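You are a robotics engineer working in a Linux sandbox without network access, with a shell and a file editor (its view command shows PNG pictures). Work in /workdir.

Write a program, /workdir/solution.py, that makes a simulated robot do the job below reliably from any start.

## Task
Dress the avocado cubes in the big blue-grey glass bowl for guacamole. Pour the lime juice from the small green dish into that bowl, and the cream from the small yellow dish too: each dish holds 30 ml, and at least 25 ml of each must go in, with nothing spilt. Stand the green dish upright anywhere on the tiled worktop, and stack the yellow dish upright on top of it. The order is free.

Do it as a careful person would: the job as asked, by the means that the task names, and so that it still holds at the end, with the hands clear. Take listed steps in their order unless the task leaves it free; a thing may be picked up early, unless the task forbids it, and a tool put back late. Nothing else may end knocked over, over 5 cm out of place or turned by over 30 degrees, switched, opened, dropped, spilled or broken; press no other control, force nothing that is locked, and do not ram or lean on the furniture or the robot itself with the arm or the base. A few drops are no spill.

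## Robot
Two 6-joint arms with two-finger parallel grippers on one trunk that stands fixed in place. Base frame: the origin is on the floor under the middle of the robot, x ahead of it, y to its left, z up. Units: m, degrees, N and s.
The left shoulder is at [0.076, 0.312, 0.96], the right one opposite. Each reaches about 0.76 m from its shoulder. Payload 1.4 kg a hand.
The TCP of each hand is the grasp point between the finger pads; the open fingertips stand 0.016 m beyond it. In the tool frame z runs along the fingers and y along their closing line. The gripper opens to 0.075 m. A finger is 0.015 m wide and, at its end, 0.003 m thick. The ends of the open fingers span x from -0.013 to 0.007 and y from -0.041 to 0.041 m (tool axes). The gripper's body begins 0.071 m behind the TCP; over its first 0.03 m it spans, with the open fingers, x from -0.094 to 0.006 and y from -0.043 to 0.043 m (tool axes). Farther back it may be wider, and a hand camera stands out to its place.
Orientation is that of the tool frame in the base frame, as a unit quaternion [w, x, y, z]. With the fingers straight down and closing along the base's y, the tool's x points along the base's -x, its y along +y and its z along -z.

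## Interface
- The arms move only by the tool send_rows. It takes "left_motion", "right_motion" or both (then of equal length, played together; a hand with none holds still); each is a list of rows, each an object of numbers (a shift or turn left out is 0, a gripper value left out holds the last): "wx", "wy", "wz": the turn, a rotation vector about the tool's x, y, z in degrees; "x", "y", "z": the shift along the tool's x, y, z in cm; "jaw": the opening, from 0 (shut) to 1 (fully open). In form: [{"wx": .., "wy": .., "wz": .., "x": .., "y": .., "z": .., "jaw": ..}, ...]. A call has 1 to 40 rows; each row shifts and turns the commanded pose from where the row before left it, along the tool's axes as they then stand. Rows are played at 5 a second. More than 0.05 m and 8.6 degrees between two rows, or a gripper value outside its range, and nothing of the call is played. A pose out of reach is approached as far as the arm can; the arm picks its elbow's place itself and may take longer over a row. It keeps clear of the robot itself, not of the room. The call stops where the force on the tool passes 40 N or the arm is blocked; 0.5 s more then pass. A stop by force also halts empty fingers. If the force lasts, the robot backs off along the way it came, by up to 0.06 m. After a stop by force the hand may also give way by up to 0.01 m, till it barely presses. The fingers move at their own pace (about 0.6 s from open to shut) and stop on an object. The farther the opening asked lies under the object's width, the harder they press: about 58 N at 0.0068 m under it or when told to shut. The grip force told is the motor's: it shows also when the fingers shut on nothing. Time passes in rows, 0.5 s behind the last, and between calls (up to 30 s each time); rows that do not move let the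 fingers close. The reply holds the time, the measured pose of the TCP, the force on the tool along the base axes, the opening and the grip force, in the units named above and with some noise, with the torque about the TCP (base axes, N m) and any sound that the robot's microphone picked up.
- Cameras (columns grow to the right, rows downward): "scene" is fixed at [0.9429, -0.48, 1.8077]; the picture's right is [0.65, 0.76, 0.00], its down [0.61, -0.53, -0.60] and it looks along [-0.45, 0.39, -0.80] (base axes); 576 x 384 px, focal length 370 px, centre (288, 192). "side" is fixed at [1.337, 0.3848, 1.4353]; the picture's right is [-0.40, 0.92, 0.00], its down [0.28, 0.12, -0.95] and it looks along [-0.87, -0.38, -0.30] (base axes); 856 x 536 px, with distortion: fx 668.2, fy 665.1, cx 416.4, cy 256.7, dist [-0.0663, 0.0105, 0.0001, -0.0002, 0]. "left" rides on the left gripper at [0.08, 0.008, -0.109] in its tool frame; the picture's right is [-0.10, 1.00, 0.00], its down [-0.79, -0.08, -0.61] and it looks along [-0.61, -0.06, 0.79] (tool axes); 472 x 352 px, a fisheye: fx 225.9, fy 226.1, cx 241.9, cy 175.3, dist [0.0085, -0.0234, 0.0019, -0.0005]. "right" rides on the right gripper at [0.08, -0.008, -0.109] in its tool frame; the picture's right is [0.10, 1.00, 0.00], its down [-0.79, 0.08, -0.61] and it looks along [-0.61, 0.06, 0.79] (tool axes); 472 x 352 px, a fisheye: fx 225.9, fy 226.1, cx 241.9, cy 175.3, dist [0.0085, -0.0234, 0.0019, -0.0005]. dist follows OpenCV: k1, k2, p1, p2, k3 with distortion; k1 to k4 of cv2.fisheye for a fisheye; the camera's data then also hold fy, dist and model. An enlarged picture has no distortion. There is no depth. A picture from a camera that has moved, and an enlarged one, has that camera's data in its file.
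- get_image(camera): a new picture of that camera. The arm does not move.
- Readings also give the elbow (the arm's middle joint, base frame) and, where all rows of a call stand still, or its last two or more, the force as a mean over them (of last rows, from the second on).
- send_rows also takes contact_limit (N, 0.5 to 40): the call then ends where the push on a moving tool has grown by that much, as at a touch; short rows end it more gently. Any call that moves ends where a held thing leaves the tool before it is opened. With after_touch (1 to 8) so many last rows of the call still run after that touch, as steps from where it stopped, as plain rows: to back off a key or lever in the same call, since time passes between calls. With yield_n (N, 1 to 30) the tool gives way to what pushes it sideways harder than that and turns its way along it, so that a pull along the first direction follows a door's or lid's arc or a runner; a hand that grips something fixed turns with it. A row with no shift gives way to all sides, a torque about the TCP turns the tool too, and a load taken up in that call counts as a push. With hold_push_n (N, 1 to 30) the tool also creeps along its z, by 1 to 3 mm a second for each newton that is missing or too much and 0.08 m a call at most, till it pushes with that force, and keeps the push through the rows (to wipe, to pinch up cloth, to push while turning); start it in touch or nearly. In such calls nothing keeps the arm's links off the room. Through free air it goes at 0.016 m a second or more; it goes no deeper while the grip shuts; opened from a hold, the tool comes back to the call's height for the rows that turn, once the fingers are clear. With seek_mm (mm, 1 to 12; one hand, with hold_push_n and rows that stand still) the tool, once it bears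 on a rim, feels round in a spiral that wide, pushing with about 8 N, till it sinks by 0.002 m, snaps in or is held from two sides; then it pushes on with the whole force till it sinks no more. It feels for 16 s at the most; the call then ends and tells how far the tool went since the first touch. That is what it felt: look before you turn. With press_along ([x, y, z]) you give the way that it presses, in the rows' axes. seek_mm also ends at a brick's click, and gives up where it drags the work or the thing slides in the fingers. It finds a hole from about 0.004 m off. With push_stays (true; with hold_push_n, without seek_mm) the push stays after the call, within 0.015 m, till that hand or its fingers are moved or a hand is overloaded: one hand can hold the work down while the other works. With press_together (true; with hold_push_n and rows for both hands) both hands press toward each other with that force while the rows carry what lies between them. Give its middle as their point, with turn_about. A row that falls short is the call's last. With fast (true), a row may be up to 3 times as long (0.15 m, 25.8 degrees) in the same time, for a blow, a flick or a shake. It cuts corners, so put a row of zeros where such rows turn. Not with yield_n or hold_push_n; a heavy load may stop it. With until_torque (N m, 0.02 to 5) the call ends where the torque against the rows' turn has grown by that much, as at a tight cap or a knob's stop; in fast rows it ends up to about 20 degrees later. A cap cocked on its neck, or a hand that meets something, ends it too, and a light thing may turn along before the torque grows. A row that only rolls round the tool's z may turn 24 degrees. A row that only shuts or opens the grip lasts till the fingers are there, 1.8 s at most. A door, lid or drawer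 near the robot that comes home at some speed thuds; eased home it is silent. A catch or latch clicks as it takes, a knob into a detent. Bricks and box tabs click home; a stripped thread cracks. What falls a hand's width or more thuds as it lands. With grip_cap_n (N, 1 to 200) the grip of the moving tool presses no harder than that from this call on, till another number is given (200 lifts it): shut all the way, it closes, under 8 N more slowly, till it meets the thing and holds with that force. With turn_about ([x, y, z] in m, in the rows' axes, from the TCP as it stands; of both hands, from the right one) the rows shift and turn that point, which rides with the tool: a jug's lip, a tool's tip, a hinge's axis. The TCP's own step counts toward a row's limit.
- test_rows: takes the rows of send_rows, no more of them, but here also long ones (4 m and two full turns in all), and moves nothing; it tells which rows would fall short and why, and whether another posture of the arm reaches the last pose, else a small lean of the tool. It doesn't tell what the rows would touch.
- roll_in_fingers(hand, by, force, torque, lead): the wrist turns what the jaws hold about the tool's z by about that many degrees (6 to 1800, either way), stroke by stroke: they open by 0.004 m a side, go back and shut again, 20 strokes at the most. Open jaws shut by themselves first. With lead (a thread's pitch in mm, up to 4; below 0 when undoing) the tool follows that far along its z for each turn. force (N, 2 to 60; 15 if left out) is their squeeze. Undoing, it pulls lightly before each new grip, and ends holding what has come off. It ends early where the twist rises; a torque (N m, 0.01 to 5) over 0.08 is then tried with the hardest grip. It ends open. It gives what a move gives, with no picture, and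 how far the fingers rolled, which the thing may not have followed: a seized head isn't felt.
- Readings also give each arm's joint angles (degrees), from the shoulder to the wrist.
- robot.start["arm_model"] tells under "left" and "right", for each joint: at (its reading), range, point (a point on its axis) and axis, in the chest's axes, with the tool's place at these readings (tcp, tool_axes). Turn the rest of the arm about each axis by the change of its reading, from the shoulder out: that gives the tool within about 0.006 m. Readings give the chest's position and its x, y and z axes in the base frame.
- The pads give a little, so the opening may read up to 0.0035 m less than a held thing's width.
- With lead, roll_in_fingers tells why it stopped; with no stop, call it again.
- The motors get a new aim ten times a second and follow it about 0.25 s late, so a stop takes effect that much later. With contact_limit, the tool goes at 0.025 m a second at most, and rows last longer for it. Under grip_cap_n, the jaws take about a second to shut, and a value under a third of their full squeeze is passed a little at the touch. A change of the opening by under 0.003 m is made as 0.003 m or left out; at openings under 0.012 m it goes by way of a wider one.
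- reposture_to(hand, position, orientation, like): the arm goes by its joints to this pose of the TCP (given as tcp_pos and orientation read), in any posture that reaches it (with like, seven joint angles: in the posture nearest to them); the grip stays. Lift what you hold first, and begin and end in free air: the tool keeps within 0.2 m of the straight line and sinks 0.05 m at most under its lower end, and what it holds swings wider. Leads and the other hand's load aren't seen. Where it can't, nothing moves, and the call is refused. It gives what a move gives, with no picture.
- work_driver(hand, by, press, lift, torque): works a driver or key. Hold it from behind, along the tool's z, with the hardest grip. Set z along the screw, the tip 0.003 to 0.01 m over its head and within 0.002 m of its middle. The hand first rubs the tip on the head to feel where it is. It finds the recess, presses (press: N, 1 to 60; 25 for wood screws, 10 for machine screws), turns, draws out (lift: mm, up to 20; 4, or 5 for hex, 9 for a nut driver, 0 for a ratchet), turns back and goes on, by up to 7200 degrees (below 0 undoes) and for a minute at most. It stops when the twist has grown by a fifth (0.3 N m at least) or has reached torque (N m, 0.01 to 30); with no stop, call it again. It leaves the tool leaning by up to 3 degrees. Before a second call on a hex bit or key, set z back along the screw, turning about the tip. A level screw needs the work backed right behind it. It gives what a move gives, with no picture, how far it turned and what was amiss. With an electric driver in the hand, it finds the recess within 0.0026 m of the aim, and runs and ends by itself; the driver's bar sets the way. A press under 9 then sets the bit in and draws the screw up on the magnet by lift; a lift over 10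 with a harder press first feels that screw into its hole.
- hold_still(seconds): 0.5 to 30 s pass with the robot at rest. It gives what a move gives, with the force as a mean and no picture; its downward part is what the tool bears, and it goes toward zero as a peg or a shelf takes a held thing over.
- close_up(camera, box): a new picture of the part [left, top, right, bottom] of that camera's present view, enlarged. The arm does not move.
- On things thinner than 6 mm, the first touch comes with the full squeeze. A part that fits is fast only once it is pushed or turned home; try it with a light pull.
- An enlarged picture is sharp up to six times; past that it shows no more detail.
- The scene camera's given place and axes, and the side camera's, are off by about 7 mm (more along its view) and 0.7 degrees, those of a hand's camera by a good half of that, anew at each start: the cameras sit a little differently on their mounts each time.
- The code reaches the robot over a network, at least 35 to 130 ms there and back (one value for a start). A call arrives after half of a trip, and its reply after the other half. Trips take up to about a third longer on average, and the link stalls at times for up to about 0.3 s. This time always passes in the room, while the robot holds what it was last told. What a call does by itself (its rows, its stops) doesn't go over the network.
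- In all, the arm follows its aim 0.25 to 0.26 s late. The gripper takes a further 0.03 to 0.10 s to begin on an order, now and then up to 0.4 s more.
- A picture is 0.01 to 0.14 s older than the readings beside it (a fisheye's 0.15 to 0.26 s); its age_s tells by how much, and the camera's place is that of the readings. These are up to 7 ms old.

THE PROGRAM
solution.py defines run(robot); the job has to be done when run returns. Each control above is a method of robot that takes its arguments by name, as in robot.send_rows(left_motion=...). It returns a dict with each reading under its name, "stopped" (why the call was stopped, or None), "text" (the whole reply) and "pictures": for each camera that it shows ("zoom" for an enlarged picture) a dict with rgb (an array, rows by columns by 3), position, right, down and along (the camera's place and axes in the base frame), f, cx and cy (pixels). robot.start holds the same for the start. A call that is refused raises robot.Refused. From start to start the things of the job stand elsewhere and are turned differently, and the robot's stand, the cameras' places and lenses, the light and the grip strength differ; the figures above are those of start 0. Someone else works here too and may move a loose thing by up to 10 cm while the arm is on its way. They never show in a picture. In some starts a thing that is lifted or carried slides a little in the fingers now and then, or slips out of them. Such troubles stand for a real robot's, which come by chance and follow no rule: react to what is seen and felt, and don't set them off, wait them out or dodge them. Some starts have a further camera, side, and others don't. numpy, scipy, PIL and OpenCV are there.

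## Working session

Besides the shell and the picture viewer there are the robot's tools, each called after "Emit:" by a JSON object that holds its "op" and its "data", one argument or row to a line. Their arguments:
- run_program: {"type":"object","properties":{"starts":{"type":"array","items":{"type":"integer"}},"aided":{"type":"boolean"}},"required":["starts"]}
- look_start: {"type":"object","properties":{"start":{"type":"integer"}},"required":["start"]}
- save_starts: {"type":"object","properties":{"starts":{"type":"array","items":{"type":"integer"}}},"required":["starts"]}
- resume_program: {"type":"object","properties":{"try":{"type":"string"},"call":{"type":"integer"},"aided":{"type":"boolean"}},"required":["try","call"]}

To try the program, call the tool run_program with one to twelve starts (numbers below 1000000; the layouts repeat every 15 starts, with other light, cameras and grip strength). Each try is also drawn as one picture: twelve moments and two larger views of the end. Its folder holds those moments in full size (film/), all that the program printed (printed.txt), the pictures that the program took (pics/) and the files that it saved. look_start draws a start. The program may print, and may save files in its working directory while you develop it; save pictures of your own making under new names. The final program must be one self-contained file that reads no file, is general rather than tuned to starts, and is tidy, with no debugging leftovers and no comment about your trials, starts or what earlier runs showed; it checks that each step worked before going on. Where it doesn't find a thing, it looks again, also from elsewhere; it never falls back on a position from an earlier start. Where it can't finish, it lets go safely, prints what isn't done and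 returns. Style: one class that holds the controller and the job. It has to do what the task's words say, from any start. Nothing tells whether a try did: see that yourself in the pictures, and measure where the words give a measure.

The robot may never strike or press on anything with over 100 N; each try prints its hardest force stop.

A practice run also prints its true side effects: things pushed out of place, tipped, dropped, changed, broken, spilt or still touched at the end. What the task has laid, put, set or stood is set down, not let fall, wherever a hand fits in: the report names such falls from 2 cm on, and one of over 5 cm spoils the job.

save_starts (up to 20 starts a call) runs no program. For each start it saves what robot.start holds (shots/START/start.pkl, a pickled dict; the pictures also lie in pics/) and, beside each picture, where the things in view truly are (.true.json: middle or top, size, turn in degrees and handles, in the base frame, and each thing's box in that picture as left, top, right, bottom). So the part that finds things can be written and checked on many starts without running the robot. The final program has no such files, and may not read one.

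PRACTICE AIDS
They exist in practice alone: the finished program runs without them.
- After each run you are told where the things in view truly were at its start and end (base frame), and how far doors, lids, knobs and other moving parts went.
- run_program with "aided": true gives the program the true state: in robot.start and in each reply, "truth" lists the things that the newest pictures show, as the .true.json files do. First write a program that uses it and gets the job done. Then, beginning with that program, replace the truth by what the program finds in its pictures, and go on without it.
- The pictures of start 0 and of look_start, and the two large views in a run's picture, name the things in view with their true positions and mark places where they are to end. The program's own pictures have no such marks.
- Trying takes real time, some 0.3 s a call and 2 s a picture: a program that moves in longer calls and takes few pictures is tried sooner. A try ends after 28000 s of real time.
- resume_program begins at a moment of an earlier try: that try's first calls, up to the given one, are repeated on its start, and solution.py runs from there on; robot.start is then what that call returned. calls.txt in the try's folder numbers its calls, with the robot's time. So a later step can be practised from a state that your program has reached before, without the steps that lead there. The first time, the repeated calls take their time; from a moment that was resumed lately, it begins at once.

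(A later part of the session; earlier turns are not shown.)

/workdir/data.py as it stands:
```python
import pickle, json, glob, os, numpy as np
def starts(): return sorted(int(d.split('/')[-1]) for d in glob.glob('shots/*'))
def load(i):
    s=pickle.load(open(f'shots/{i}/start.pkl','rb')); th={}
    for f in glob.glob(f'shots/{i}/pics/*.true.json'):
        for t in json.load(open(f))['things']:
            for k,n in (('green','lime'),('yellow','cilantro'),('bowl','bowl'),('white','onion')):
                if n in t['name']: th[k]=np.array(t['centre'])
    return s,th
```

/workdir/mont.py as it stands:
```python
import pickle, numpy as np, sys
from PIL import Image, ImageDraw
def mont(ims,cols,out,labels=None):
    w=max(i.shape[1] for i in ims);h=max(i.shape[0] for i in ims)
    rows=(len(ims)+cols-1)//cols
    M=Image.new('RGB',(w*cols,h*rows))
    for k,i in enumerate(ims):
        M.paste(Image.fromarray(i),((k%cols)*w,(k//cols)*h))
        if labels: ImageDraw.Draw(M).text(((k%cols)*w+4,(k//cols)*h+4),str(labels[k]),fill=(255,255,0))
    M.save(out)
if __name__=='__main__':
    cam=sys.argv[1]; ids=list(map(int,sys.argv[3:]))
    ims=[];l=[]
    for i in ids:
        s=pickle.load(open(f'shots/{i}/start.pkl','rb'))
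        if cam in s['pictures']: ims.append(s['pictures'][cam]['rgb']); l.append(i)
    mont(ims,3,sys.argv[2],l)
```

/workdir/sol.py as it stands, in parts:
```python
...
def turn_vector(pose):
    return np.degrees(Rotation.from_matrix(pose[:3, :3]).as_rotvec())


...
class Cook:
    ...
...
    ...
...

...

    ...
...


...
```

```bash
            if height - self.where()[2, 3] < 0.0015:
                break
        else:
            raise Setback("the dish finds nothing to stand on")
        self.let_go()
        self.rise(0.03, 0.06)

    def let_go(self):
        if self.held:
            self.places[self.held] = (self.where() @ self.hold)[:3, 3]
        self.held, self.weight, self.trim = None, 0.0, np.zeros(6)
        self.follow([self.where()])
        self.grip(AJAR)

    def recover(self):
        """Get the hand clear of whatever it was near."""
        try:
            if not self.held:
                self.let_go()
            if self.where()[2, 3] < WORKTOP + 0.13:
                self.rise(0.02, 0.05)
        except Setback as trouble:
            print("Setback:", trouble)

    def give_up(self):
        try:
            if self.held:
                self.stand_on_worktop()
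            self.travel(self.lookout(0))
        except Setback as trouble:
            print("Setback:", trouble)
        left = [f"pouring the {kind} dish" for kind in COLOURED if kind not in self.poured]
        print("Not done:", ", ".join(left + ["stacking the yellow dish on the green one"]))

    # ---------------------------------------------------------------- planning

    def lookout(self, number):
        *place, heading, lean = LOOKOUTS[number]
        if self.held:
            return frame(turn(UP, heading) @ self.hold[:3, :3].T, np.array(place) - 0.03 * UP)
        return frame(turn(UP, heading) @ leaning(lean), place)

    def holding(self, place, heading):
        """The tool's pose that holds the dish upright at this place."""
        return frame(turn(UP, heading), place) @ inv(self.hold)

    @staticmethod
    def grasp_pose(place, side, heading, lean, back=0.0, up=0.0):
        """Jaws astride the dish's left (side 1) or right (-1) wall, their tips 22 mm under the rim."""
        tip = 0.016 * np.cos(np.radians(lean)) + 0.007 * np.sin(np.radians(lean))
        offset = np.stack(np.broadcast_arrays(0.002 - back, 0.039 * side, 0.001 + tip + up), -1)
        return frame(turn(UP, heading), place) @ frame(leaning(lean), offset)

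    def cost(self, poses, places, wide=0.025, laden=False):
        """How near these tool poses come to the vessels, the worktop and the joints' ends.

        It is 0 with ample room, and over 100 where a pose will not do.
        """
        balls = HAND
        if laden:
            rim = carry(self.hold, (turn(UP, np.arange(0, 360, 30)) @ [0.04, 0, -0.018]))
            balls = np.vstack([HAND, np.c_[rim, np.full(len(rim), 0.005)]])
        points = carry(poses, balls[:, :3])
        gaps = [(points[..., :len(HAND), 2] - HAND[:, 3] - WORKTOP).min(-1) * wide / 0.02]
        for kind, place in places.items():
            shape, height, _ = VESSELS[kind]
            out = norm(points[..., :2] - place[:2], axis=-1) - shape[-1, 0]
            over = points[..., 2] - place[2] - height / 2
            gap = np.where((out > 0) & (over > 0), np.hypot(out, over), np.maximum(out, over))
            gaps.append((gap - balls[:, 3]).min(-1))
        shares = [gap / wide for gap in gaps] + [self.joints(poses @ inv(self.misread))[1] / 20]
        return sum(10 * np.maximum(1 - share, 0) ** 2 + 100 * (share < 0) for share in shares)

    def plan_grasp(self, kind, places, near=None):
        """The side, heading and lean of the best grasp, and its cost."""
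        sides, headings = (-1, 1), np.arange(-70, 71, 5)
        if near:
            sides, headings = near[:1], near[1] + np.arange(-6, 7, 3)
        side, heading, lean = grid(sides, headings, np.arange(53, 64, 1.5)).T
        others = {name: place for name, place in places.items() if name != kind}
        cost = np.max([self.cost(self.grasp_pose(places[kind], side, heading, lean, *stage), others)
                       for stage in APPROACH], 0)
        cost += 0.5 * (side > 0) + ((lean - 55) / 6) ** 2 + (heading / 45) ** 2
        best = np.argmin(cost)
        return side[best], heading[best], lean[best], cost[best]

    def plan_heading(self, place, base=None):
        """The best heading for setting the held dish down at a place, and its cost."""
        heading = np.arange(-70, 71, 5)
        others = {name: at for name, at in self.places.items() if name != base}
        cost = np.max([self.cost(self.holding(place + up * UP, heading), others, laden=True)
                       for up in (0, 0.05)], 0) + (heading / 45) ** 2
        return heading[np.argmin(cost)], cost.min()

    def plan_spot(self):
        """A bare spot for the held dish that leaves room to take hold of the yellow one."""
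        options = []
        for spot in self.spots:
            heading, cost = self.plan_heading(spot)
            if cost < 100 and self.held == "green" and "yellow" in self.places:
                cost += self.plan_grasp("yellow", {**self.places, "green": spot})[3] / 2
            room = min([norm((spot - at)[:2]) - VESSELS[name][0][-1, 0] - DISH_RADIUS
                        for name, at in self.places.items()] + [0.06])
            options.append((cost + 30 * (0.06 - room), spot, heading))
        cost, spot, heading = min(options, key=lambda option: option[0], default=(np.inf, None, None))
        if cost > 100:
            raise Setback("there is no free spot on the worktop")
        return spot, heading

    def plan_pour(self):
        """Tool poses that tip the held dish over the bowl, away from the fingers."""
        side = -np.sign(self.hold[1, 3])
        bowl = self.places["bowl"]
        heading, skew, short, angle = grid(np.arange(-30, 81, 10), np.arange(-20, 31, 10),
                                           (0, 0.02, 0.04, 0.055), (POUR_ANGLE, POUR_ANGLE - 7)).T
        hinge = turn(UP, heading + side * skew) @ X
        middle = (bowl + (BOWL_HEIGHT / 2 + 0.068) * UP - 0.02 * side * np.cross(hinge, UP)
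                  - short[:, None] * self.outward(bowl))

        def way(share, pick=slice(None)):
            tipped = turn(hinge[pick], side * share * angle[pick]) @ turn(UP, heading[pick])
            return frame(tipped, middle[pick]) @ inv(self.hold)

        cost = np.max([self.cost(way(share), self.places) for share in np.linspace(0, 1, 9)], 0)
        cost += (short / 0.04) ** 2 + (skew / 30) ** 2 + (POUR_ANGLE - angle) / 3
        best = np.argmin(cost)
        if cost[best] > 100:
            raise Setback("there is no way to tip the dish over the bowl")
        return way(np.linspace(0, 1, 28), best)

    def outward(self, place):
        return unit((place - self.pivots[0]) * [1, 1, 0])

    def raised(self, pose, back, up):
        return frame(pose[:3, :3], pose[:3, 3] - back * self.outward(pose[:3, 3]) + up * UP)

    # ---------------------------------------------------------------- seeing

    def load_camera_model(self, picture):
        self.focal = picture["f"]
        self.mount = inv(self.reading()) @ frame(
            np.transpose([picture["right"], picture["down"], picture["along"]]), picture["position"])
        rows, columns = np.indices(picture["rgb"].shape[:2]) + 0.5
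        x = (columns - picture["cx"]) / self.focal
        y = (rows - picture["cy"]) / picture.get("fy", self.focal)
        angle, k = np.linspace(0, 1.2, 200), picture.get("dist", np.zeros(5))
        if picture.get("model") == "fisheye":
            radius = angle * np.polyval([*k[::-1], 1], angle ** 2)
        else:
            radius = np.tan(angle) * np.polyval([k[4], k[1], k[0], 1], np.tan(angle) ** 2)
        off = np.hypot(x, y) + 1e-9
        angle = np.interp(off, np.maximum.accumulate(radius), angle)
        self.rays = np.stack([np.sin(angle) * x / off, np.sin(angle) * y / off, np.cos(angle)], -1)
        self.tile = None

    def photograph(self):
        self.reply = self.robot.get_image(camera="right")
        return ndimage.gaussian_filter(self.reply["pictures"]["right"]["rgb"].astype(float), (0.7, 0.7, 0))

    def calibrate_camera(self):
        """Find the camera's true place on the hand from the open fingertips."""
        grey, rays = self.photograph().mean(-1), self.rays @ self.mount[:3, :3].T
        eye, across = self.mount[:3, 3], []
        for tip in FINGERTIPS:
            toward, root = unit(tip - eye), unit(tip - [0.01, 0, 0.022] - eye)
            near = rays @ unit(toward + root) > np.cos(0.16)
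            blobs, count = ndimage.label(near & (grey < np.percentile(grey[near], (3, 80)).mean()))
            finger = rays[blobs == 1 + np.argmax(np.bincount(blobs.ravel(), minlength=2)[1:])]
            if not count:
                return
            ray = unit(finger[np.argsort(finger @ (root - toward))[:4]].mean(0))
            across.append(np.eye(3) - np.outer(ray, ray))
        found = np.linalg.solve(sum(across), sum(m @ tip for m, tip in zip(across, FINGERTIPS)))
        if norm(found - eye) < 0.016:
            self.mount[:3, 3] = found

    def survey(self, *kinds):
        """Look over the worktop, from one place after another, until these vessels are seen."""
        missing = set(kinds)
        for number in range(len(LOOKOUTS)):
            self.travel(self.lookout(number))
            missing -= self.look(map_spots=not self.held)
            if not missing and (self.places.keys() | {self.held} >= VESSELS.keys() or number >= 2):
                return
        if missing:
            raise Setback("cannot find: " + ", ".join(sorted(missing)))

    def expect(self, kind):
        if kind not in self.look() and kind not in self.look():
            raise Setback(f"the {kind} vessel is not in sight")

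    def look(self, others=True, map_spots=False):
        """Take a picture, update the hold and the places from it, and name the standing vessels seen."""
        image = self.photograph()
        camera = self.where() @ self.mount
        eye, rays = camera[:3, 3], self.rays @ camera[:3, :3].T
        tints, clear = self.tints(image, eye, rays)
        found, outlines = {}, {}
        for kind in sorted(VESSELS, key=lambda name: name != self.held)[:len(VESSELS) if others else 1]:
            if kind == self.held:
                dish = self.where() @ self.hold
                guesses = [(dish[:3, 3] - eye, dish[:3, 2])]
            else:
                guesses = [(offset, UP) for offset in self.guesses(kind, tints[kind] * clear, eye, rays)]
            fits = [self.fit(kind, tints[kind], clear, rays, *guess) for guess in guesses]
            offset, axis, match = max(fits, key=lambda fit: fit[2], default=(None, None, 0))
            if match > 0.7:
                found[kind] = eye + offset, axis, match
                outlines[kind] = cover(VESSELS[kind][0], offset, axis, rays, 1 / self.focal, -2 / self.focal) > 0.5
                clear = clear & ~outlines[kind]
        if self.held:
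            self.update_hold(found.pop(self.held, None))
        seen = self.level(found, eye)
        if map_spots:
            self.map_spots(tints["tile"] | outlines.get("green", False))
        return seen

    def tints(self, image, eye, rays):
        """How much each pixel looks like each vessel and like the tiles, and which pixels count."""
        if self.tile is None:
            ground = eye + rays * ((WORKTOP - eye[2]) / np.minimum(rays[..., 2:], -1e-6))
            self.tile = np.median(image[norm(ground - [0.72, -0.4, WORKTOP], axis=-1) < 0.22], 0)
        r, g, b = np.moveaxis(image / self.tile, -1, 0)
        blue, green = (b - r) / (b + r + 0.1), (g - r) / (g + r + 0.1)
        cool = ndimage.gaussian_filter(np.maximum(blue, 1.5 * green), 0.8)
        tints = {"green": ramp(green, 0.08, 0.22),
                 "yellow": ramp(blue, -0.15, -0.45) * ramp(r, 0.15, 0.3) * ramp(green, -0.2, -0.12),
                 "white": ramp(blue, 0.04, 0.12) * ramp(r, 0.3, 0.45),
                 "bowl": ramp(cool, 0.02, 0.08) * ramp(r, 0.85, 0.65) * ramp(green, 0.25, 0.18),
                 "tile": (np.abs(blue) < 0.09) & (np.abs(green) < 0.05) & (r > 0.5)}
        black, _ = ndimage.label(ndimage.gaussian_filter(np.max([r, g, b], 0), 1.5) < 0.09)
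        corners = black[[0, 0, -1, -1], [0, -1, 0, -1]]
        return tints, ~ndimage.binary_dilation(np.isin(black, corners[corners > 0]), iterations=3)

    def guesses(self, kind, tint, eye, rays):
        """Offsets from the eye at which a vessel may stand: its last place, and its colour's patches."""
        offsets = [self.places[kind] - eye] if kind in self.places else []
        patches, _ = ndimage.label(ndimage.binary_opening((tint > 0.5) & (rays[..., 2] < -0.03), iterations=2))
        sizes = np.bincount(patches.ravel())[1:]
        for patch in [i + 1 for i in np.argsort(-sizes)[:5] if sizes[i] > 60]:
            ray = rays[patches == patch].mean(0)
            offset = ray * (WORKTOP + VESSELS[kind][1] / 2 - eye[2]) / ray[2]
            offset += 0.034 * (kind in COLOURED) * unit(ray * [1, 1, 0])
            if norm(offset) < 0.75:
                offsets.append(offset)
        return offsets

    def fit(self, kind, tint, clear, rays, offset, axis):
        """Shift and tilt a vessel's outline onto its colour. Gives the offset, the axis and the match."""
        shape, height, inset = VESSELS[kind]
        tilts = np.linalg.svd(axis[None])[2][1:]
        state = np.r_[offset, 0, 0]
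        for blur in (4, 1.3):
            size = np.arcsin(min(np.hypot(shape[-1, 0], height / 2) / norm(state[:3]), 0.9))
            stride = max(1, round(size * self.focal * blur / 70))
            some = np.s_[::stride, ::stride]
            near = clear[some] & (rays[some] @ unit(state[:3]) > np.cos(1.1 * size + 3 * blur / self.focal))
            lines, colour = rays[some][near], tint[some][near]
            if colour.sum() < 30:
                return offset, axis, 0.0

            def model(x):
                return cover(shape, x[:3], unit(axis + x[3:] @ tilts), lines, blur / self.focal,
                             inset / self.focal, kind in COLOURED)

            state = least_squares(lambda x: np.r_[(model(x) - colour) * stride, x[3:] / 0.02], state, method="lm",
                                  x_scale=[0.002] * 3 + [0.03] * 2, max_nfev=150, xtol=1e-3, ftol=1e-4).x
        inside, colour = model(state) > 0.5, colour > 0.5
        shown = inside.sum() * (stride / (size * self.focal)) ** 2
        match = (inside & colour).sum() / max((inside | colour).sum(), 1) * min(1, (shown / 1.2) ** 0.25)
        return state[:3], unit(axis + state[3:] @ tilts), match

    def update_hold(self, sighting):
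        self.check_hold()
        if sighting is None:
            raise Setback(f"the {self.held} dish is not seen in the hand")
        middle, axis, _ = sighting
        pose = self.where()
        ahead = unit(np.cross(pose[:3, 1], axis))
        self.hold = inv(pose) @ frame(np.transpose([ahead, np.cross(axis, ahead), axis]), middle)

    def level(self, found, eye):
        """Correct the hand's tilt and height so that the vessels stand upright on the worktop."""
        wrist = carry(self.where(), self.wrist[None])[0]
        heights = {}
        for kind, (middle, axis, _) in found.items():
            height = WORKTOP + VESSELS[kind][1] / 2
            if kind == "yellow" and "green" in found:
                gap = middle - found["green"][0]
                height += DISH_HEIGHT * (norm(gap[:2]) < 0.06 and gap[2] > 0.02)
            if abs(middle[2] - height) < 0.015 + 0.12 * norm(middle - eye) and axis[2] > 0.96:
                heights[kind] = height
        if not heights:
            return set()
        middles, axes, matches = (np.array([found[kind][i] for kind in heights]) for i in range(3))
        ranges = norm(middles - eye, axis=1)
        doubt = ranges * np.maximum(1, (1 - matches) / 0.06) * [1 if kind in COLOURED else 2 for kind in heights]

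        def corrected(x):
            tilt = turn([x[0], x[1], 0])
            change = frame(tilt, wrist - tilt @ wrist + x[2] * UP)
            return change, carry(change, middles + unit(middles - eye) * x[3:, None])

        def misfit(x):
            change, places = corrected(x)
            return np.r_[x[:2] / 3, x[2] / 0.008, x[3:] / (0.001 + 0.06 * doubt * ranges),
                         (places[:, 2] - list(heights.values())) / (0.006 * doubt),
                         ((axes @ change[:2, :3].T) / (0.1 * doubt[:, None])).ravel()]

        change, places = corrected(least_squares(misfit, np.zeros(3 + len(heights)), loss="soft_l1",
                                                 x_scale=[1, 1] + [0.003] * (1 + len(heights))).x)
        self.misread = inv(self.reading()) @ change @ self.where()
        self.places.update(zip(heights, places))
        return set(heights)

    def map_spots(self, bare):
        """Note the spots round which the picture shows nothing but tiles."""
        camera = self.where() @ self.mount
        rays = self.rays @ camera[:3, :3].T
        ground = camera[:3, 3] + rays * ((WORKTOP - camera[2, 3]) / np.minimum(rays[..., 2:], -1e-6))
        close = norm(ground - [0.6, -0.3, WORKTOP], axis=-1) < 0.45
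        ground, bare, spots = ground[close], bare[close], []
        for spot in grid(np.arange(0.5, 0.71, 0.025), np.arange(-0.55, 0.01, 0.025), [WORKTOP]):
            away = norm(ground - spot, axis=1)
            if away.min() < 0.01 and bare[away < 0.06].mean() > 0.97:
                spots.append(spot + DISH_HEIGHT / 2 * UP)
        self.spots = np.array(spots).reshape(-1, 3)

    # ---------------------------------------------------------------- moving

    def load_arm_model(self, start):
        model, chest = start["arm_model"]["right"], np.array(start["chest position"])
        used = np.any(model["axis"], axis=1)
        self.limits = np.array(model["range"])[used]
        self.rest, self.axes = np.array(model["at"])[used], unit(np.array(model["axis"])[used])
        self.pivots = np.array(model["point"])[used] + chest
        self.tool = frame(Rotation.from_matrix(np.transpose(model["tool_axes"])).as_matrix(), model["tcp"] + chest)
        self.tool, self.pivots, self.axes = self.forward(HANGING)
        self.rest = HANGING
        self.wrist = carry(inv(self.tool), np.array([[*self.pivots[5, :2], self.pivots[4, 2]]]))[0]

    def forward(self, angles):
        """The tool's pose at these joint angles, and each joint's place and axis."""
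        pose, pivots, axes = np.eye(4), [], []
        for pivot, axis, angle in zip(self.pivots, self.axes, angles - self.rest):
            pivots.append(pose[:3, :3] @ pivot + pose[:3, 3])
            axes.append(pose[:3, :3] @ axis)
            rotation = turn(axis, angle)
            pose = pose @ frame(rotation, pivot - rotation @ pivot)
        return pose @ self.tool, np.array(pivots), np.array(axes)

    def joints(self, poses):
        """Joint angles for tool poses, and the least room to a joint's end (degrees) or to full stretch (mm)."""
        wrist = carry(poses, self.wrist[None])[..., 0, :] - self.pivots[0]
        pan = np.arctan2(wrist[..., 1], wrist[..., 0])
        hand = turn(UP, -np.degrees(pan)) @ poses[..., :3, :3] @ self.tool[:3, :3].T
        pitch = np.arctan2(hand[..., 0, 2], hand[..., 2, 2])
        swing = np.arcsin(np.clip(hand[..., 1, 2], -1, 1))
        roll = -np.arctan2(hand[..., 1, 0], hand[..., 1, 1])
        # The links in the arm's plane, as complex numbers: height + i reach.
        chain = np.vstack([self.pivots[:4], carry(self.tool, self.wrist[None])])
        stub, upper, fore, neck = np.diff(chain[:, 2] + 1j * chain[:, 0])
        span = wrist[..., 2] + 1j * norm(wrist[..., :2], axis=-1) - stub - neck * np.exp(1j * pitch)
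        cosine = (abs(span) ** 2 - abs(upper) ** 2 - abs(fore) ** 2) / (2 * abs(upper * fore))
        bend = np.arccos(np.clip(cosine, -1, 0.993)) - np.angle(fore / upper)
        lift = np.angle(span / (upper + fore * np.exp(1j * bend)))
        angles = HANGING + np.degrees(np.stack([pan, lift, bend, pitch - lift - bend, swing, roll], -1))
        middle = self.limits.mean(1)
        angles = (angles - middle + 180) % 360 - 180 + middle
        room = (self.limits[:, 1] - middle - np.abs(angles - middle)).min(-1)
        return angles, np.minimum(room, 1000 * (abs(upper) + abs(fore) - abs(span)))

    def reading(self):
        w, x, y, z = self.reply["right_orientation"]
        return frame(Rotation.from_quat([x, y, z, w]).as_matrix(), self.reply["right_tcp_pos"])

    def where(self):
        return self.reading() @ self.misread

    def wanted(self):
        return self.goal @ self.misread

    def braced(self, pose):
        """The command that brings the soft arm to this pose under the dish's weight."""
        angles = self.joints(pose)[0]
        _, pivots, axes = self.forward(angles)
        torque = self.weight * np.cross(axes, (pose @ self.hold)[:3, 3] - pivots) @ UP
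        angles = angles + torque / STIFFNESS + self.trim
        return self.forward(np.clip(angles, self.limits[:, 0] + 1, self.limits[:, 1] - 1))[0]

    def follow(self, poses, jaw=None):
        rows = []
        for pose in poses:
            self.goal = pose @ inv(self.misread)
            for aim in between(self.aim, self.braced(self.goal), 0.045, 8):
                step = inv(self.aim) @ aim
                rows.append(dict(zip(("x", "y", "z", "wx", "wy", "wz"),
                                     np.r_[100 * step[:3, 3], turn_vector(step)].tolist())))
                self.aim = aim
        if jaw is not None:
            rows[0]["jaw"] = jaw
        for first in range(0, len(rows), 40):
            try:
                self.reply = self.robot.send_rows(right_motion=rows[first:first + 40])
                trouble = self.reply["stopped"]
            except self.robot.Refused as refusal:
                trouble = str(refusal)
            if trouble or "out of reach" in self.reply["text"]:
                self.goal = self.aim = self.reading()
                self.trim = np.zeros(6)
            if self.held:
                self.check_hold()
            if trouble:
                raise Setback(f"the move was stopped: {trouble}")

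    def line(self, pose, step=0.015, jaw=None):
        self.follow([*between(self.wanted(), pose, step, 250 * step), pose], jaw)

    def rise(self, back, up):
        self.line(self.raised(self.wanted(), back, up), step=0.01)

    def travel(self, end, jaw=None):
        """Go to a pose by the way that keeps clearest of everything."""
        start, step = self.wanted(), 0.018 if self.held else 0.03
        lifts = [(0, 0), (0, 0.04), (0.04, 0.04), (0.02, 0.09), (0.07, 0.09), (0.1, 0.14)]
        ways = []
        for first, last in grid(range(len(lifts)), range(len(lifts))):
            stops = [start, self.raised(start, *lifts[first]), self.raised(end, *lifts[last]), end]
            ways.append(np.concatenate([between(a, b, step, 6) for a, b in zip(stops, stops[1:])]))
        costs = [self.cost(way, self.places, 0.04, bool(self.held)).sum() + len(way) / 2 for way in ways]
        self.trim = np.zeros(6)
        self.follow(ways[np.argmin(costs)], jaw)

    def settle(self, tolerance):
        """Lead the joints on until friction no longer keeps the hand from its goal."""
        for _ in range(4):
            if norm((self.goal - self.reading())[:3, 3]) < tolerance:
                return
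            self.trim = np.clip(self.trim + 0.7 * (self.joints(self.goal)[0] - self.joints(self.reading())[0]), -5, 5)
            self.follow([self.wanted()] * 2)

    def grip(self, jaw):
        self.follow([self.wanted()] * 5, jaw)

    def check_hold(self):
        if not 0.002 < self.reply["right_width"] < 0.02:
            kind, self.held, self.weight = self.held, None, 0.0
            raise Setback(f"the {kind} dish is not in the fingers")


def run(robot):
    Cook(robot).run()
EOF
cat > off.py <<'EOF'
import sol, pickle, numpy as np, cv2, time
from sol import *
from data import load
from mont import mont
def pics(run): return [l for l in pickle.load(open(f'runs/{run}/log.pkl','rb')) if l['kind']=='pic']
class Fake:
    def __init__(s,start): s.start=start
    def get_image(s,camera): return s.next
def feed(c,l): c.robot.next=dict(l['r'],pictures={'right':l['pic']}); c.reply=l['r']
def truth(l,i):
    th=load(i)[1]; th['white']=th['bowl']+[0.117,-0.439,-0.031]
    for t in l['truth'] or []:
        for k,n in (('green','lime'),('yellow','cilantro')):
            if n in t['name']: th[k]=np.array(t['centre'])
    return th
def spy(c):
    lv=c.level
    def level(found,eye):
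        c.found,c.eye,c.cam=dict(found),eye,c.where()@c.mount
        return lv(found,eye)
    c.level=level
def draw(c,rgb):
    im=cv2.resize(rgb,None,fx=2,fy=2,interpolation=cv2.INTER_CUBIC); D=c.rays@c.cam[:3,:3].T
    F=dict(c.found)
    if c.held: d=c.cam@inv(c.mount)@c.hold; F[c.held]=(d[:3,3],d[:3,2],1)
    for k,(m,a,s) in F.items():
        v=cv2.resize(cover(VESSELS[k][0],m-c.eye,a,D,1/c.focal,0,k in COLOURED),None,fx=2,fy=2); im[abs(v-0.5)<0.15]=[255,0,255]
    return im
if __name__=='__main__':
    ims=[];R={k:[] for k in VESSELS};E=[]
    for i in [0, 3, 6, 9, 13, 18, 19, 23, 26, 28, 31, 43]:
        l=pics(f'009_start{i}')[0]; th=truth(l,i); c=Cook(Fake(load(i)[0])); feed(c,l); spy(c); e0=c.mount[:3,3].copy(); c.calibrate_camera(); E.append(c.mount[:3,3]-e0)
        t=time.time(); seen=c.look(map_spots=True); ims.append(draw(c,l['pic']['rgb'])[:340,100:])
        print(i,'%.1fs'%(time.time()-t),'lens',(E[-1]*1000).round(1),'mis',turn_vector(c.misread).round(1),(c.misread[:3,3]*1000).round(),'spots',len(c.spots))
        print('    ',*['%s %s r%.0f %.2f |'%(k[0],((c.places[k]-th[k])*1000).round() if k in seen else 'X',(norm(m-c.eye)-norm(th[k]-c.eye))*1000,s) for k,(m,a,s) in c.found.items()])
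        for k,(m,a,s) in c.found.items(): R[k].append((norm(m-c.eye)-norm(th[k]-c.eye))*1000)
    print({k:(np.median(v).round(1),np.std(v).round(1)) for k,v in R.items()},np.mean(E,0)*1000,np.std(E,0)*1000)
    mont(ims,2,'view/a.png')
EOF
python off.py
```

```text
0 1.4s lens [2.8 1.4 2.8] mis [-0.4  0.3  0.6] [3. 2. 1.] spots 83
     g [ 6. -5. -0.] r5 0.95 | b [13. -1.  0.] r7 0.90 | y [ 8. -9.  0.] r5 0.96 | w [ 25. -11.   2.] r9 0.77 |
3 1.3s lens [ 0.5 -3.7 -2.4] mis [-0.  -2.1  0.1] [-10.   0.  -1.] spots 44
     g [ 3. -6. -0.] r1 0.92 | b [19. -5. -2.] r21 0.91 | y [-8. -5.  0.] r-9 0.96 | w [  9. -10.  -4.] r48 0.79 |
6 1.1s lens [-4.8  2.  -7.2] mis [ 0.1  2.4 -0.1] [13. -0.  2.] spots 83
     g [-3. 10.  0.] r-4 0.94 | b [-4. 11.  0.] r2 0.90 | w [20.  7.  2.] r-1 0.86 |
9 1.1s lens [-5.2  3.   5.5] mis [-0.1 -1.   0.1] [-4.  0. -0.] spots 49
     g [ 8.  1. -0.] r8 0.93 | b [14.  4. -0.] r13 0.91 | y [6. 1. 0.] r2 0.96 | w X r-96 0.85 |
13 1.1s lens [ 6.7 -0.1 -3.9] mis [-0.   1.4  0. ] [8. 0. 2.] spots 79
     g [4. 0. 0.] r3 0.93 | b [8. 5. 0.] r9 0.90 | w [ 23. -12.   3.] r3 0.87 |
18 1.4s lens [ 5.5  2.2 -5.2] mis [-0.1 -1.8  0.1] [-8.  0. -0.] spots 47
     g [ 1. -7. -0.] r-1 0.92 | b [21. -6. -2.] r21 0.90 | y [-8. -6.  0.] r-9 0.97 | w [ 12. -12.  -3.] r43 0.82 |
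19 1.5s lens [2.3 3.2 8. ] mis [-0.4 -0.2  0.6] [0. 2. 1.] spots 91
     g [-4.  8.  0.] r-3 0.94 | b [-13.   1.  -0.] r-8 0.91 | y [ 2. 12.  0.] r2 0.95 | w [26. 14.  1.] r11 0.76 |
23 1.4s lens [-1.3  0.5  1.6] mis [ 0.1  0.8 -0.2] [ 6. -0.  2.] spots 81
     g [  2. -10.   0.] r-0 0.94 | b [18. -4.  1.] r4 0.91 | y [ -3. -17.   0.] r-4 0.97 | w [  6. -14.   1.] r5 0.79 |
26 1.6s lens [ 3.5  5.3 -0.3] mis [ 0.9  1.  -1.3] [10. -4.  4.] spots 68
     g [-1. -3.  1.] r-6 0.94 | b [ 4. -2.  2.] r-3 0.92 | y [-2. -4. -0.] r0 0.97 | w [12. -2.  1.] r6 0.82 |
28 0.9s lens [1.1 3.7 2.3] mis [-0.1  1.3  0.1] [9. 0. 3.] spots 73
     g [2. 3. 0.] r-0 0.94 | b [ 3.  4. -0.] r6 0.90 | w [17. -5.  3.] r-8 0.89 |
31 0.8s lens [1.5 0.  5.5] mis [-0.  -0.6  0. ] [-1.  0.  1.] spots 57
     g [12. -4. -0.] r12 0.93 | b [18.  0.  0.] r9 0.93 | y [ 7. -6.  0.] r4 0.97 | w [23. -9.  2.] r10 0.78 |
43 1.0s lens [-1.3  1.9  7.3] mis [-0.1  1.4  0.1] [9. 0. 2.] spots 71
     g [4. 3. 0.] r2 0.92 | b [11.  6.  0.] r13 0.85 | w [20. -6.  3.] r-5 0.88 |
{'green': (np.float64(0.6), np.float64(4.8)), 'bowl': (np.float64(7.9), np.float64(8.2)), 'yellow': (np.float64(0.9), np.float64(5.0)), 'white': (np.float64(5.4), np.float64(33.8))} [0.94497156 1.61053018 1.1719017 ] [3.49402735 2.18150409 4.79510854]
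```

```bash
cd /workdir && cat > dev.py <<'EOF'


# ======================= development wrapper =======================
import pickle, time as _time, traceback, sys as _sys
class Spy:
    def __init__(s, robot):
        s.robot, s.start, s.Refused, s.log, s.lines = robot, robot.start, robot.Refused, [], []
        s.n = 0
    def say(s, *a): s.lines.append(' '.join(map(str, a)))
    def tag(s):
        f, names = _sys._getframe(), []
        while f:
            if f.f_code.co_name in Cook.__dict__ and f.f_code.co_name not in ('run', 'persist', 'serve', 'photograph', 'follow', 'look', 'expect'): names.append(f.f_code.co_name)
            f = f.f_back
        return '/'.join(names[::-1])
    def truth(s, r):
        return {k: t for t in r.get('truth') or [] for k, n in (('green', 'lime'), ('yellow', 'cilantro'), ('bowl', 'bowl'), ('white', 'onion')) if n in t['name']}
    def send_rows(s, **kw):
        r = s.robot.send_rows(**kw); s.n += 1; c = s.cook; c.reply = r
        extra = [l for l in r['text'].split('\n') if not l.startswith(('left_', 'right_', 'time', 'chest', 'right joints allow', 'truth'))]
        th = s.truth(r)
        s.say('#%d t%.1f' % (s.n, r['time']), s.tag(), 'n%d' % len(kw['right_motion']), 'at', c.where()[:3, 3].round(3), 'err', ((c.reading() - c.goal)[:3, 3] * 1000).round(), 'w', r['right_width'],
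              *(['%s %s t%s' % (c.held[0], th[c.held]['centre'], th[c.held].get('tilt'))] if c.held in th else []), r['stopped'] or '', extra or '')
        s.log.append(dict(kind='move', n=s.n, r=r, goal=c.goal, aim=c.aim))
        return r
    def hold_still(s, **kw):
        s.n += 1
        return s.robot.hold_still(**kw)
    def get_image(s, camera):
        r = s.robot.get_image(camera=camera); s.n += 1; c = s.cook
        state = {k: pickle.loads(pickle.dumps(getattr(c, k))) for k in ('misread', 'places', 'held', 'hold', 'mount', 'tile')}
        s.log.append(dict(kind='pic', n=s.n, tag=s.tag(), r={k: v for k, v in r.items() if k != 'pictures'}, pic=r['pictures'][camera], truth=r.get('truth'), state=state))
        s.th = s.truth(r)
        return r
def run(robot):
    np.set_printoptions(suppress=True, linewidth=200)
    spy = Spy(robot); c = spy.cook = Cook(spy); lv = c.level
    def level(found, eye):
        seen = lv(found, eye)
        def err(k, p): return ((p - spy.th[k]['centre']) * 1000).round() if k in spy.th else p.round(3)
        held = ''
        if c.held: held = 'HOLD %s lean %.1f roll %.1f e%s' % ((c.hold[:3, 3] * 1000).round(1), np.degrees(np.arctan2(-c.hold[0, 2], -c.hold[2, 2])), np.degrees(c.hold[1, 2]), err(c.held, (c.where() @ c.hold)[:3, 3]))
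        spy.say('#%d   LOOK' % spy.n, spy.tag(), *['%s%s %.2f' % (k[0], err(k, c.places[k]) if k in seen else 'X', f[2]) for k, f in found.items()], 'mis', turn_vector(c.misread).round(1), (c.misread[:3, 3] * 1000).round(), held)
        return seen
    c.level = level
    for name in ('plan_grasp', 'plan_spot', 'plan_pour', 'recover'):
        def wrap(f, name=name):
            def g(*a, **k):
                t = _time.process_time(); out = f(*a, **k)
                if name == 'plan_pour': spy.say('   PLAN pour', 'room %.0f' % c.joints(out)[1].min(), c.joints(out[-1])[0].round(), 'tilt %.0f' % np.degrees(np.arccos((out[-1] @ c.hold)[2, 2])), ((out[0] @ c.hold)[:3, 3] - c.places['bowl']).round(3))
                elif 'plan_spot' not in spy.tag() or name == 'plan_spot': spy.say('   PLAN', name, out and [np.round(o, 3).tolist() for o in out], '%.1fs' % (_time.process_time() - t))
                return out
            return g
        setattr(c, name, wrap(getattr(c, name)))
    try:
        c.run()
    except Exception:
        spy.say(traceback.format_exc()); print(traceback.format_exc()[-400:])
    finally:
        pickle.dump(spy.log, open('log.pkl', 'wb')); open('trace.txt', 'w').write('\n'.join(spy.lines) + '\n')
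EOF
cat > mk.sh <<'EOF'
cat sol.py dev.py > solution.py
EOF
sh mk.sh
```

```text
(no output)
```

Emit:
{"op": "run_program", "data": {
  "starts": [1],
  "aided": true
}}

```text
start 1: the program ran to its end; ended at 6 s after 5 calls; force stops 0; side effects: none; picture: runs/010_start1/film.png
truly, at the start (base frame, m): dish of lime juice middle [0.6, -0.23, 0.933], turned 90.0 degrees; blue glass mixing bowl middle [0.543, -0.031, 0.964], turned 90.0 degrees; tiled worktop top [0.88, -0.23, 0.91], turned 90.0 degrees; dish of chopped cilantro middle [0.601, -0.342, 0.933], turned -87.0 degrees; scored avocado cube middle [0.42, 0.396, 0.955], turned 12.0 degrees; scored avocado cube middle [0.421, 0.366, 0.956], turned 12.0 degrees; scored avocado cube middle [0.443, 0.401, 0.953], turned 12.0 degrees; part-spooned avocado half middle [0.443, 0.387, 0.954], turned 12.0 degrees; steel tablespoon middle [0.395, -0.047, 0.918], turned -84.0 degrees; scored avocado cube middle [0.411, 0.328, 0.954], turned 2.0 degrees; scored avocado cube middle [0.442, 0.369, 0.955], turned 12.0 degrees; scored avocado cube middle [0.459, 0.448, 0.952], turned -5.0 degrees; scored avocado cube middle [0.462, 0.47, 0.95], turned -5.0 degrees; scored avocado cube middle [0.407, 0.297, 0.955], turned 2.0 degrees; avocado cube middle [0.53, -0.085, 0.923], turned 87.0 degrees; scored avocado cube middle [0.437, 0.328, 0.952], turned 2.0 degrees
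truly, at the end (base frame, m): dish of lime juice middle [0.6, -0.23, 0.933], turned 90.0 degrees; blue glass mixing bowl middle [0.543, -0.031, 0.964], turned 90.0 degrees; tiled worktop top [0.88, -0.23, 0.91], turned 90.0 degrees; dish of chopped cilantro middle [0.601, -0.342, 0.933], turned -87.0 degrees; scored avocado cube middle [0.42, 0.396, 0.955], turned 12.0 degrees; scored avocado cube middle [0.421, 0.366, 0.956], turned 12.0 degrees; scored avocado cube middle [0.443, 0.401, 0.953], turned 12.0 degrees; part-spooned avocado half middle [0.443, 0.387, 0.954], turned 12.0 degrees; scored avocado cube middle [0.411, 0.328, 0.954], turned 2.0 degrees; scored avocado cube middle [0.442, 0.369, 0.955], turned 12.0 degrees; scored avocado cube middle [0.459, 0.448, 0.952], turned -5.0 degrees; scored avocado cube middle [0.462, 0.47, 0.95], turned -5.0 degrees; scored avocado cube middle [0.407, 0.297, 0.955], turned 2.0 degrees; scored avocado cube middle [0.437, 0.328, 0.952], turned 2.0 degrees; scored avocado cube middle [0.481, 0.445, 0.952], turned -5.0 degrees; small avocado half middle [0.482, 0.459, 0.95], turned -5.0 degrees
^^^^^^^^^^^^^^^
  File "solution.py", line 478, in look
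    camera = self.where() @ self.mount
             ~~~~~~~~~~^^
  File "solution.py", line 661, in where
    return self.reading() @ self.misread
           ~~~~~~~~~~~~^^
  File "solution.py", line 657, in reading
    w, x, y, z = self.reply["right_orientation"]
                 ~~~~~~~~~~^^^^^^^^^^^^^^^^^^^^^
KeyError: 'right_orientation'
```

```bash
cd /workdir && python - <<'EOF'
s=open('sol.py').read()
s=s.replace('''        self.reply = self.robot.get_image(camera="right")
        return ndimage.gaussian_filter(self.reply["pictures"]["right"]["rgb"].astype(float), (0.7, 0.7, 0))
''','''        self.reply = self.robot.hold_still(seconds=0.5)
        if self.held:
            self.check_hold()
        picture = self.robot.get_image(camera="right")["pictures"]["right"]
        return ndimage.gaussian_filter(picture["rgb"].astype(float), (0.7, 0.7, 0))
''').replace('''        self.check_hold()
        if sighting is None:''','''        if sighting is None:''')
open('sol.py','w').write(s)
s=open('dev.py').read()
s=s.replace("r={k: v for k, v in r.items() if k != 'pictures'}","r=c.reply")
open('dev.py','w').write(s)
s=open('off.py').read()
s=s.replace("    def get_image(s,camera): return s.next","    def get_image(s,camera): return s.next\n    def hold_still(s,seconds): return s.next")
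open('off.py','w').write(s)
EOF
sh mk.sh
```

```text
(no output)
```

Emit:
{"op": "run_program", "data": {
  "starts": [1],
  "aided": true
}}

```text
start 1: the program ran to its end; ended at 290 s after 172 calls; force stops 0; side effects: none; picture: runs/011_start1/film.png
truly, at the start (base frame, m): dish of lime juice middle [0.6, -0.23, 0.933], turned 90.0 degrees; blue glass mixing bowl middle [0.543, -0.031, 0.964], turned 90.0 degrees; tiled worktop top [0.88, -0.23, 0.91], turned 90.0 degrees; dish of chopped cilantro middle [0.601, -0.342, 0.933], turned -87.0 degrees; scored avocado cube middle [0.42, 0.396, 0.955], turned 12.0 degrees; scored avocado cube middle [0.421, 0.366, 0.956], turned 12.0 degrees; scored avocado cube middle [0.443, 0.401, 0.953], turned 12.0 degrees; part-spooned avocado half middle [0.443, 0.387, 0.954], turned 12.0 degrees; steel tablespoon middle [0.395, -0.047, 0.918], turned -84.0 degrees; scored avocado cube middle [0.411, 0.328, 0.954], turned 2.0 degrees; scored avocado cube middle [0.442, 0.369, 0.955], turned 12.0 degrees; scored avocado cube middle [0.459, 0.448, 0.952], turned -5.0 degrees; scored avocado cube middle [0.462, 0.47, 0.95], turned -5.0 degrees; scored avocado cube middle [0.407, 0.297, 0.955], turned 2.0 degrees; avocado cube middle [0.53, -0.085, 0.923], turned 87.0 degrees; scored avocado cube middle [0.437, 0.328, 0.952], turned 2.0 degrees
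truly, at the end (base frame, m): dish of lime juice middle [0.539, -0.556, 0.933], turned 65.0 degrees; blue glass mixing bowl middle [0.543, -0.031, 0.964], turned 90.0 degrees; tiled worktop top [0.88, -0.23, 0.91], turned 90.0 degrees; dish of chopped cilantro middle [0.671, -0.228, 0.933], turned -101.0 degrees; scored avocado cube middle [0.42, 0.396, 0.955], turned 12.0 degrees; scored avocado cube middle [0.421, 0.366, 0.956], turned 12.0 degrees; scored avocado cube middle [0.443, 0.401, 0.953], turned 12.0 degrees; part-spooned avocado half middle [0.443, 0.387, 0.954], turned 12.0 degrees; scored avocado cube middle [0.411, 0.328, 0.954], turned 2.0 degrees; scored avocado cube middle [0.442, 0.369, 0.955], turned 12.0 degrees; scored avocado cube middle [0.459, 0.448, 0.952], turned -5.0 degrees; scored avocado cube middle [0.462, 0.47, 0.95], turned -5.0 degrees; scored avocado cube middle [0.407, 0.297, 0.955], turned 2.0 degrees; scored avocado cube middle [0.437, 0.328, 0.952], turned 2.0 degrees; scored avocado cube middle [0.481, 0.445, 0.952], turned -5.0 degrees; small avocado half middle [0.482, 0.459, 0.95], turned -5.0 degrees
Setback: the bowl vessel is not in sight
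Setback: the bowl vessel is not in sight
Setback: the bowl vessel is not in sight
Setback: the bowl vessel is not in sight
Setback: the bowl vessel is not in sight
Setback: the bowl vessel is not in sight
Not done: pouring the yellow dish, stacking the yellow dish on the green one
```

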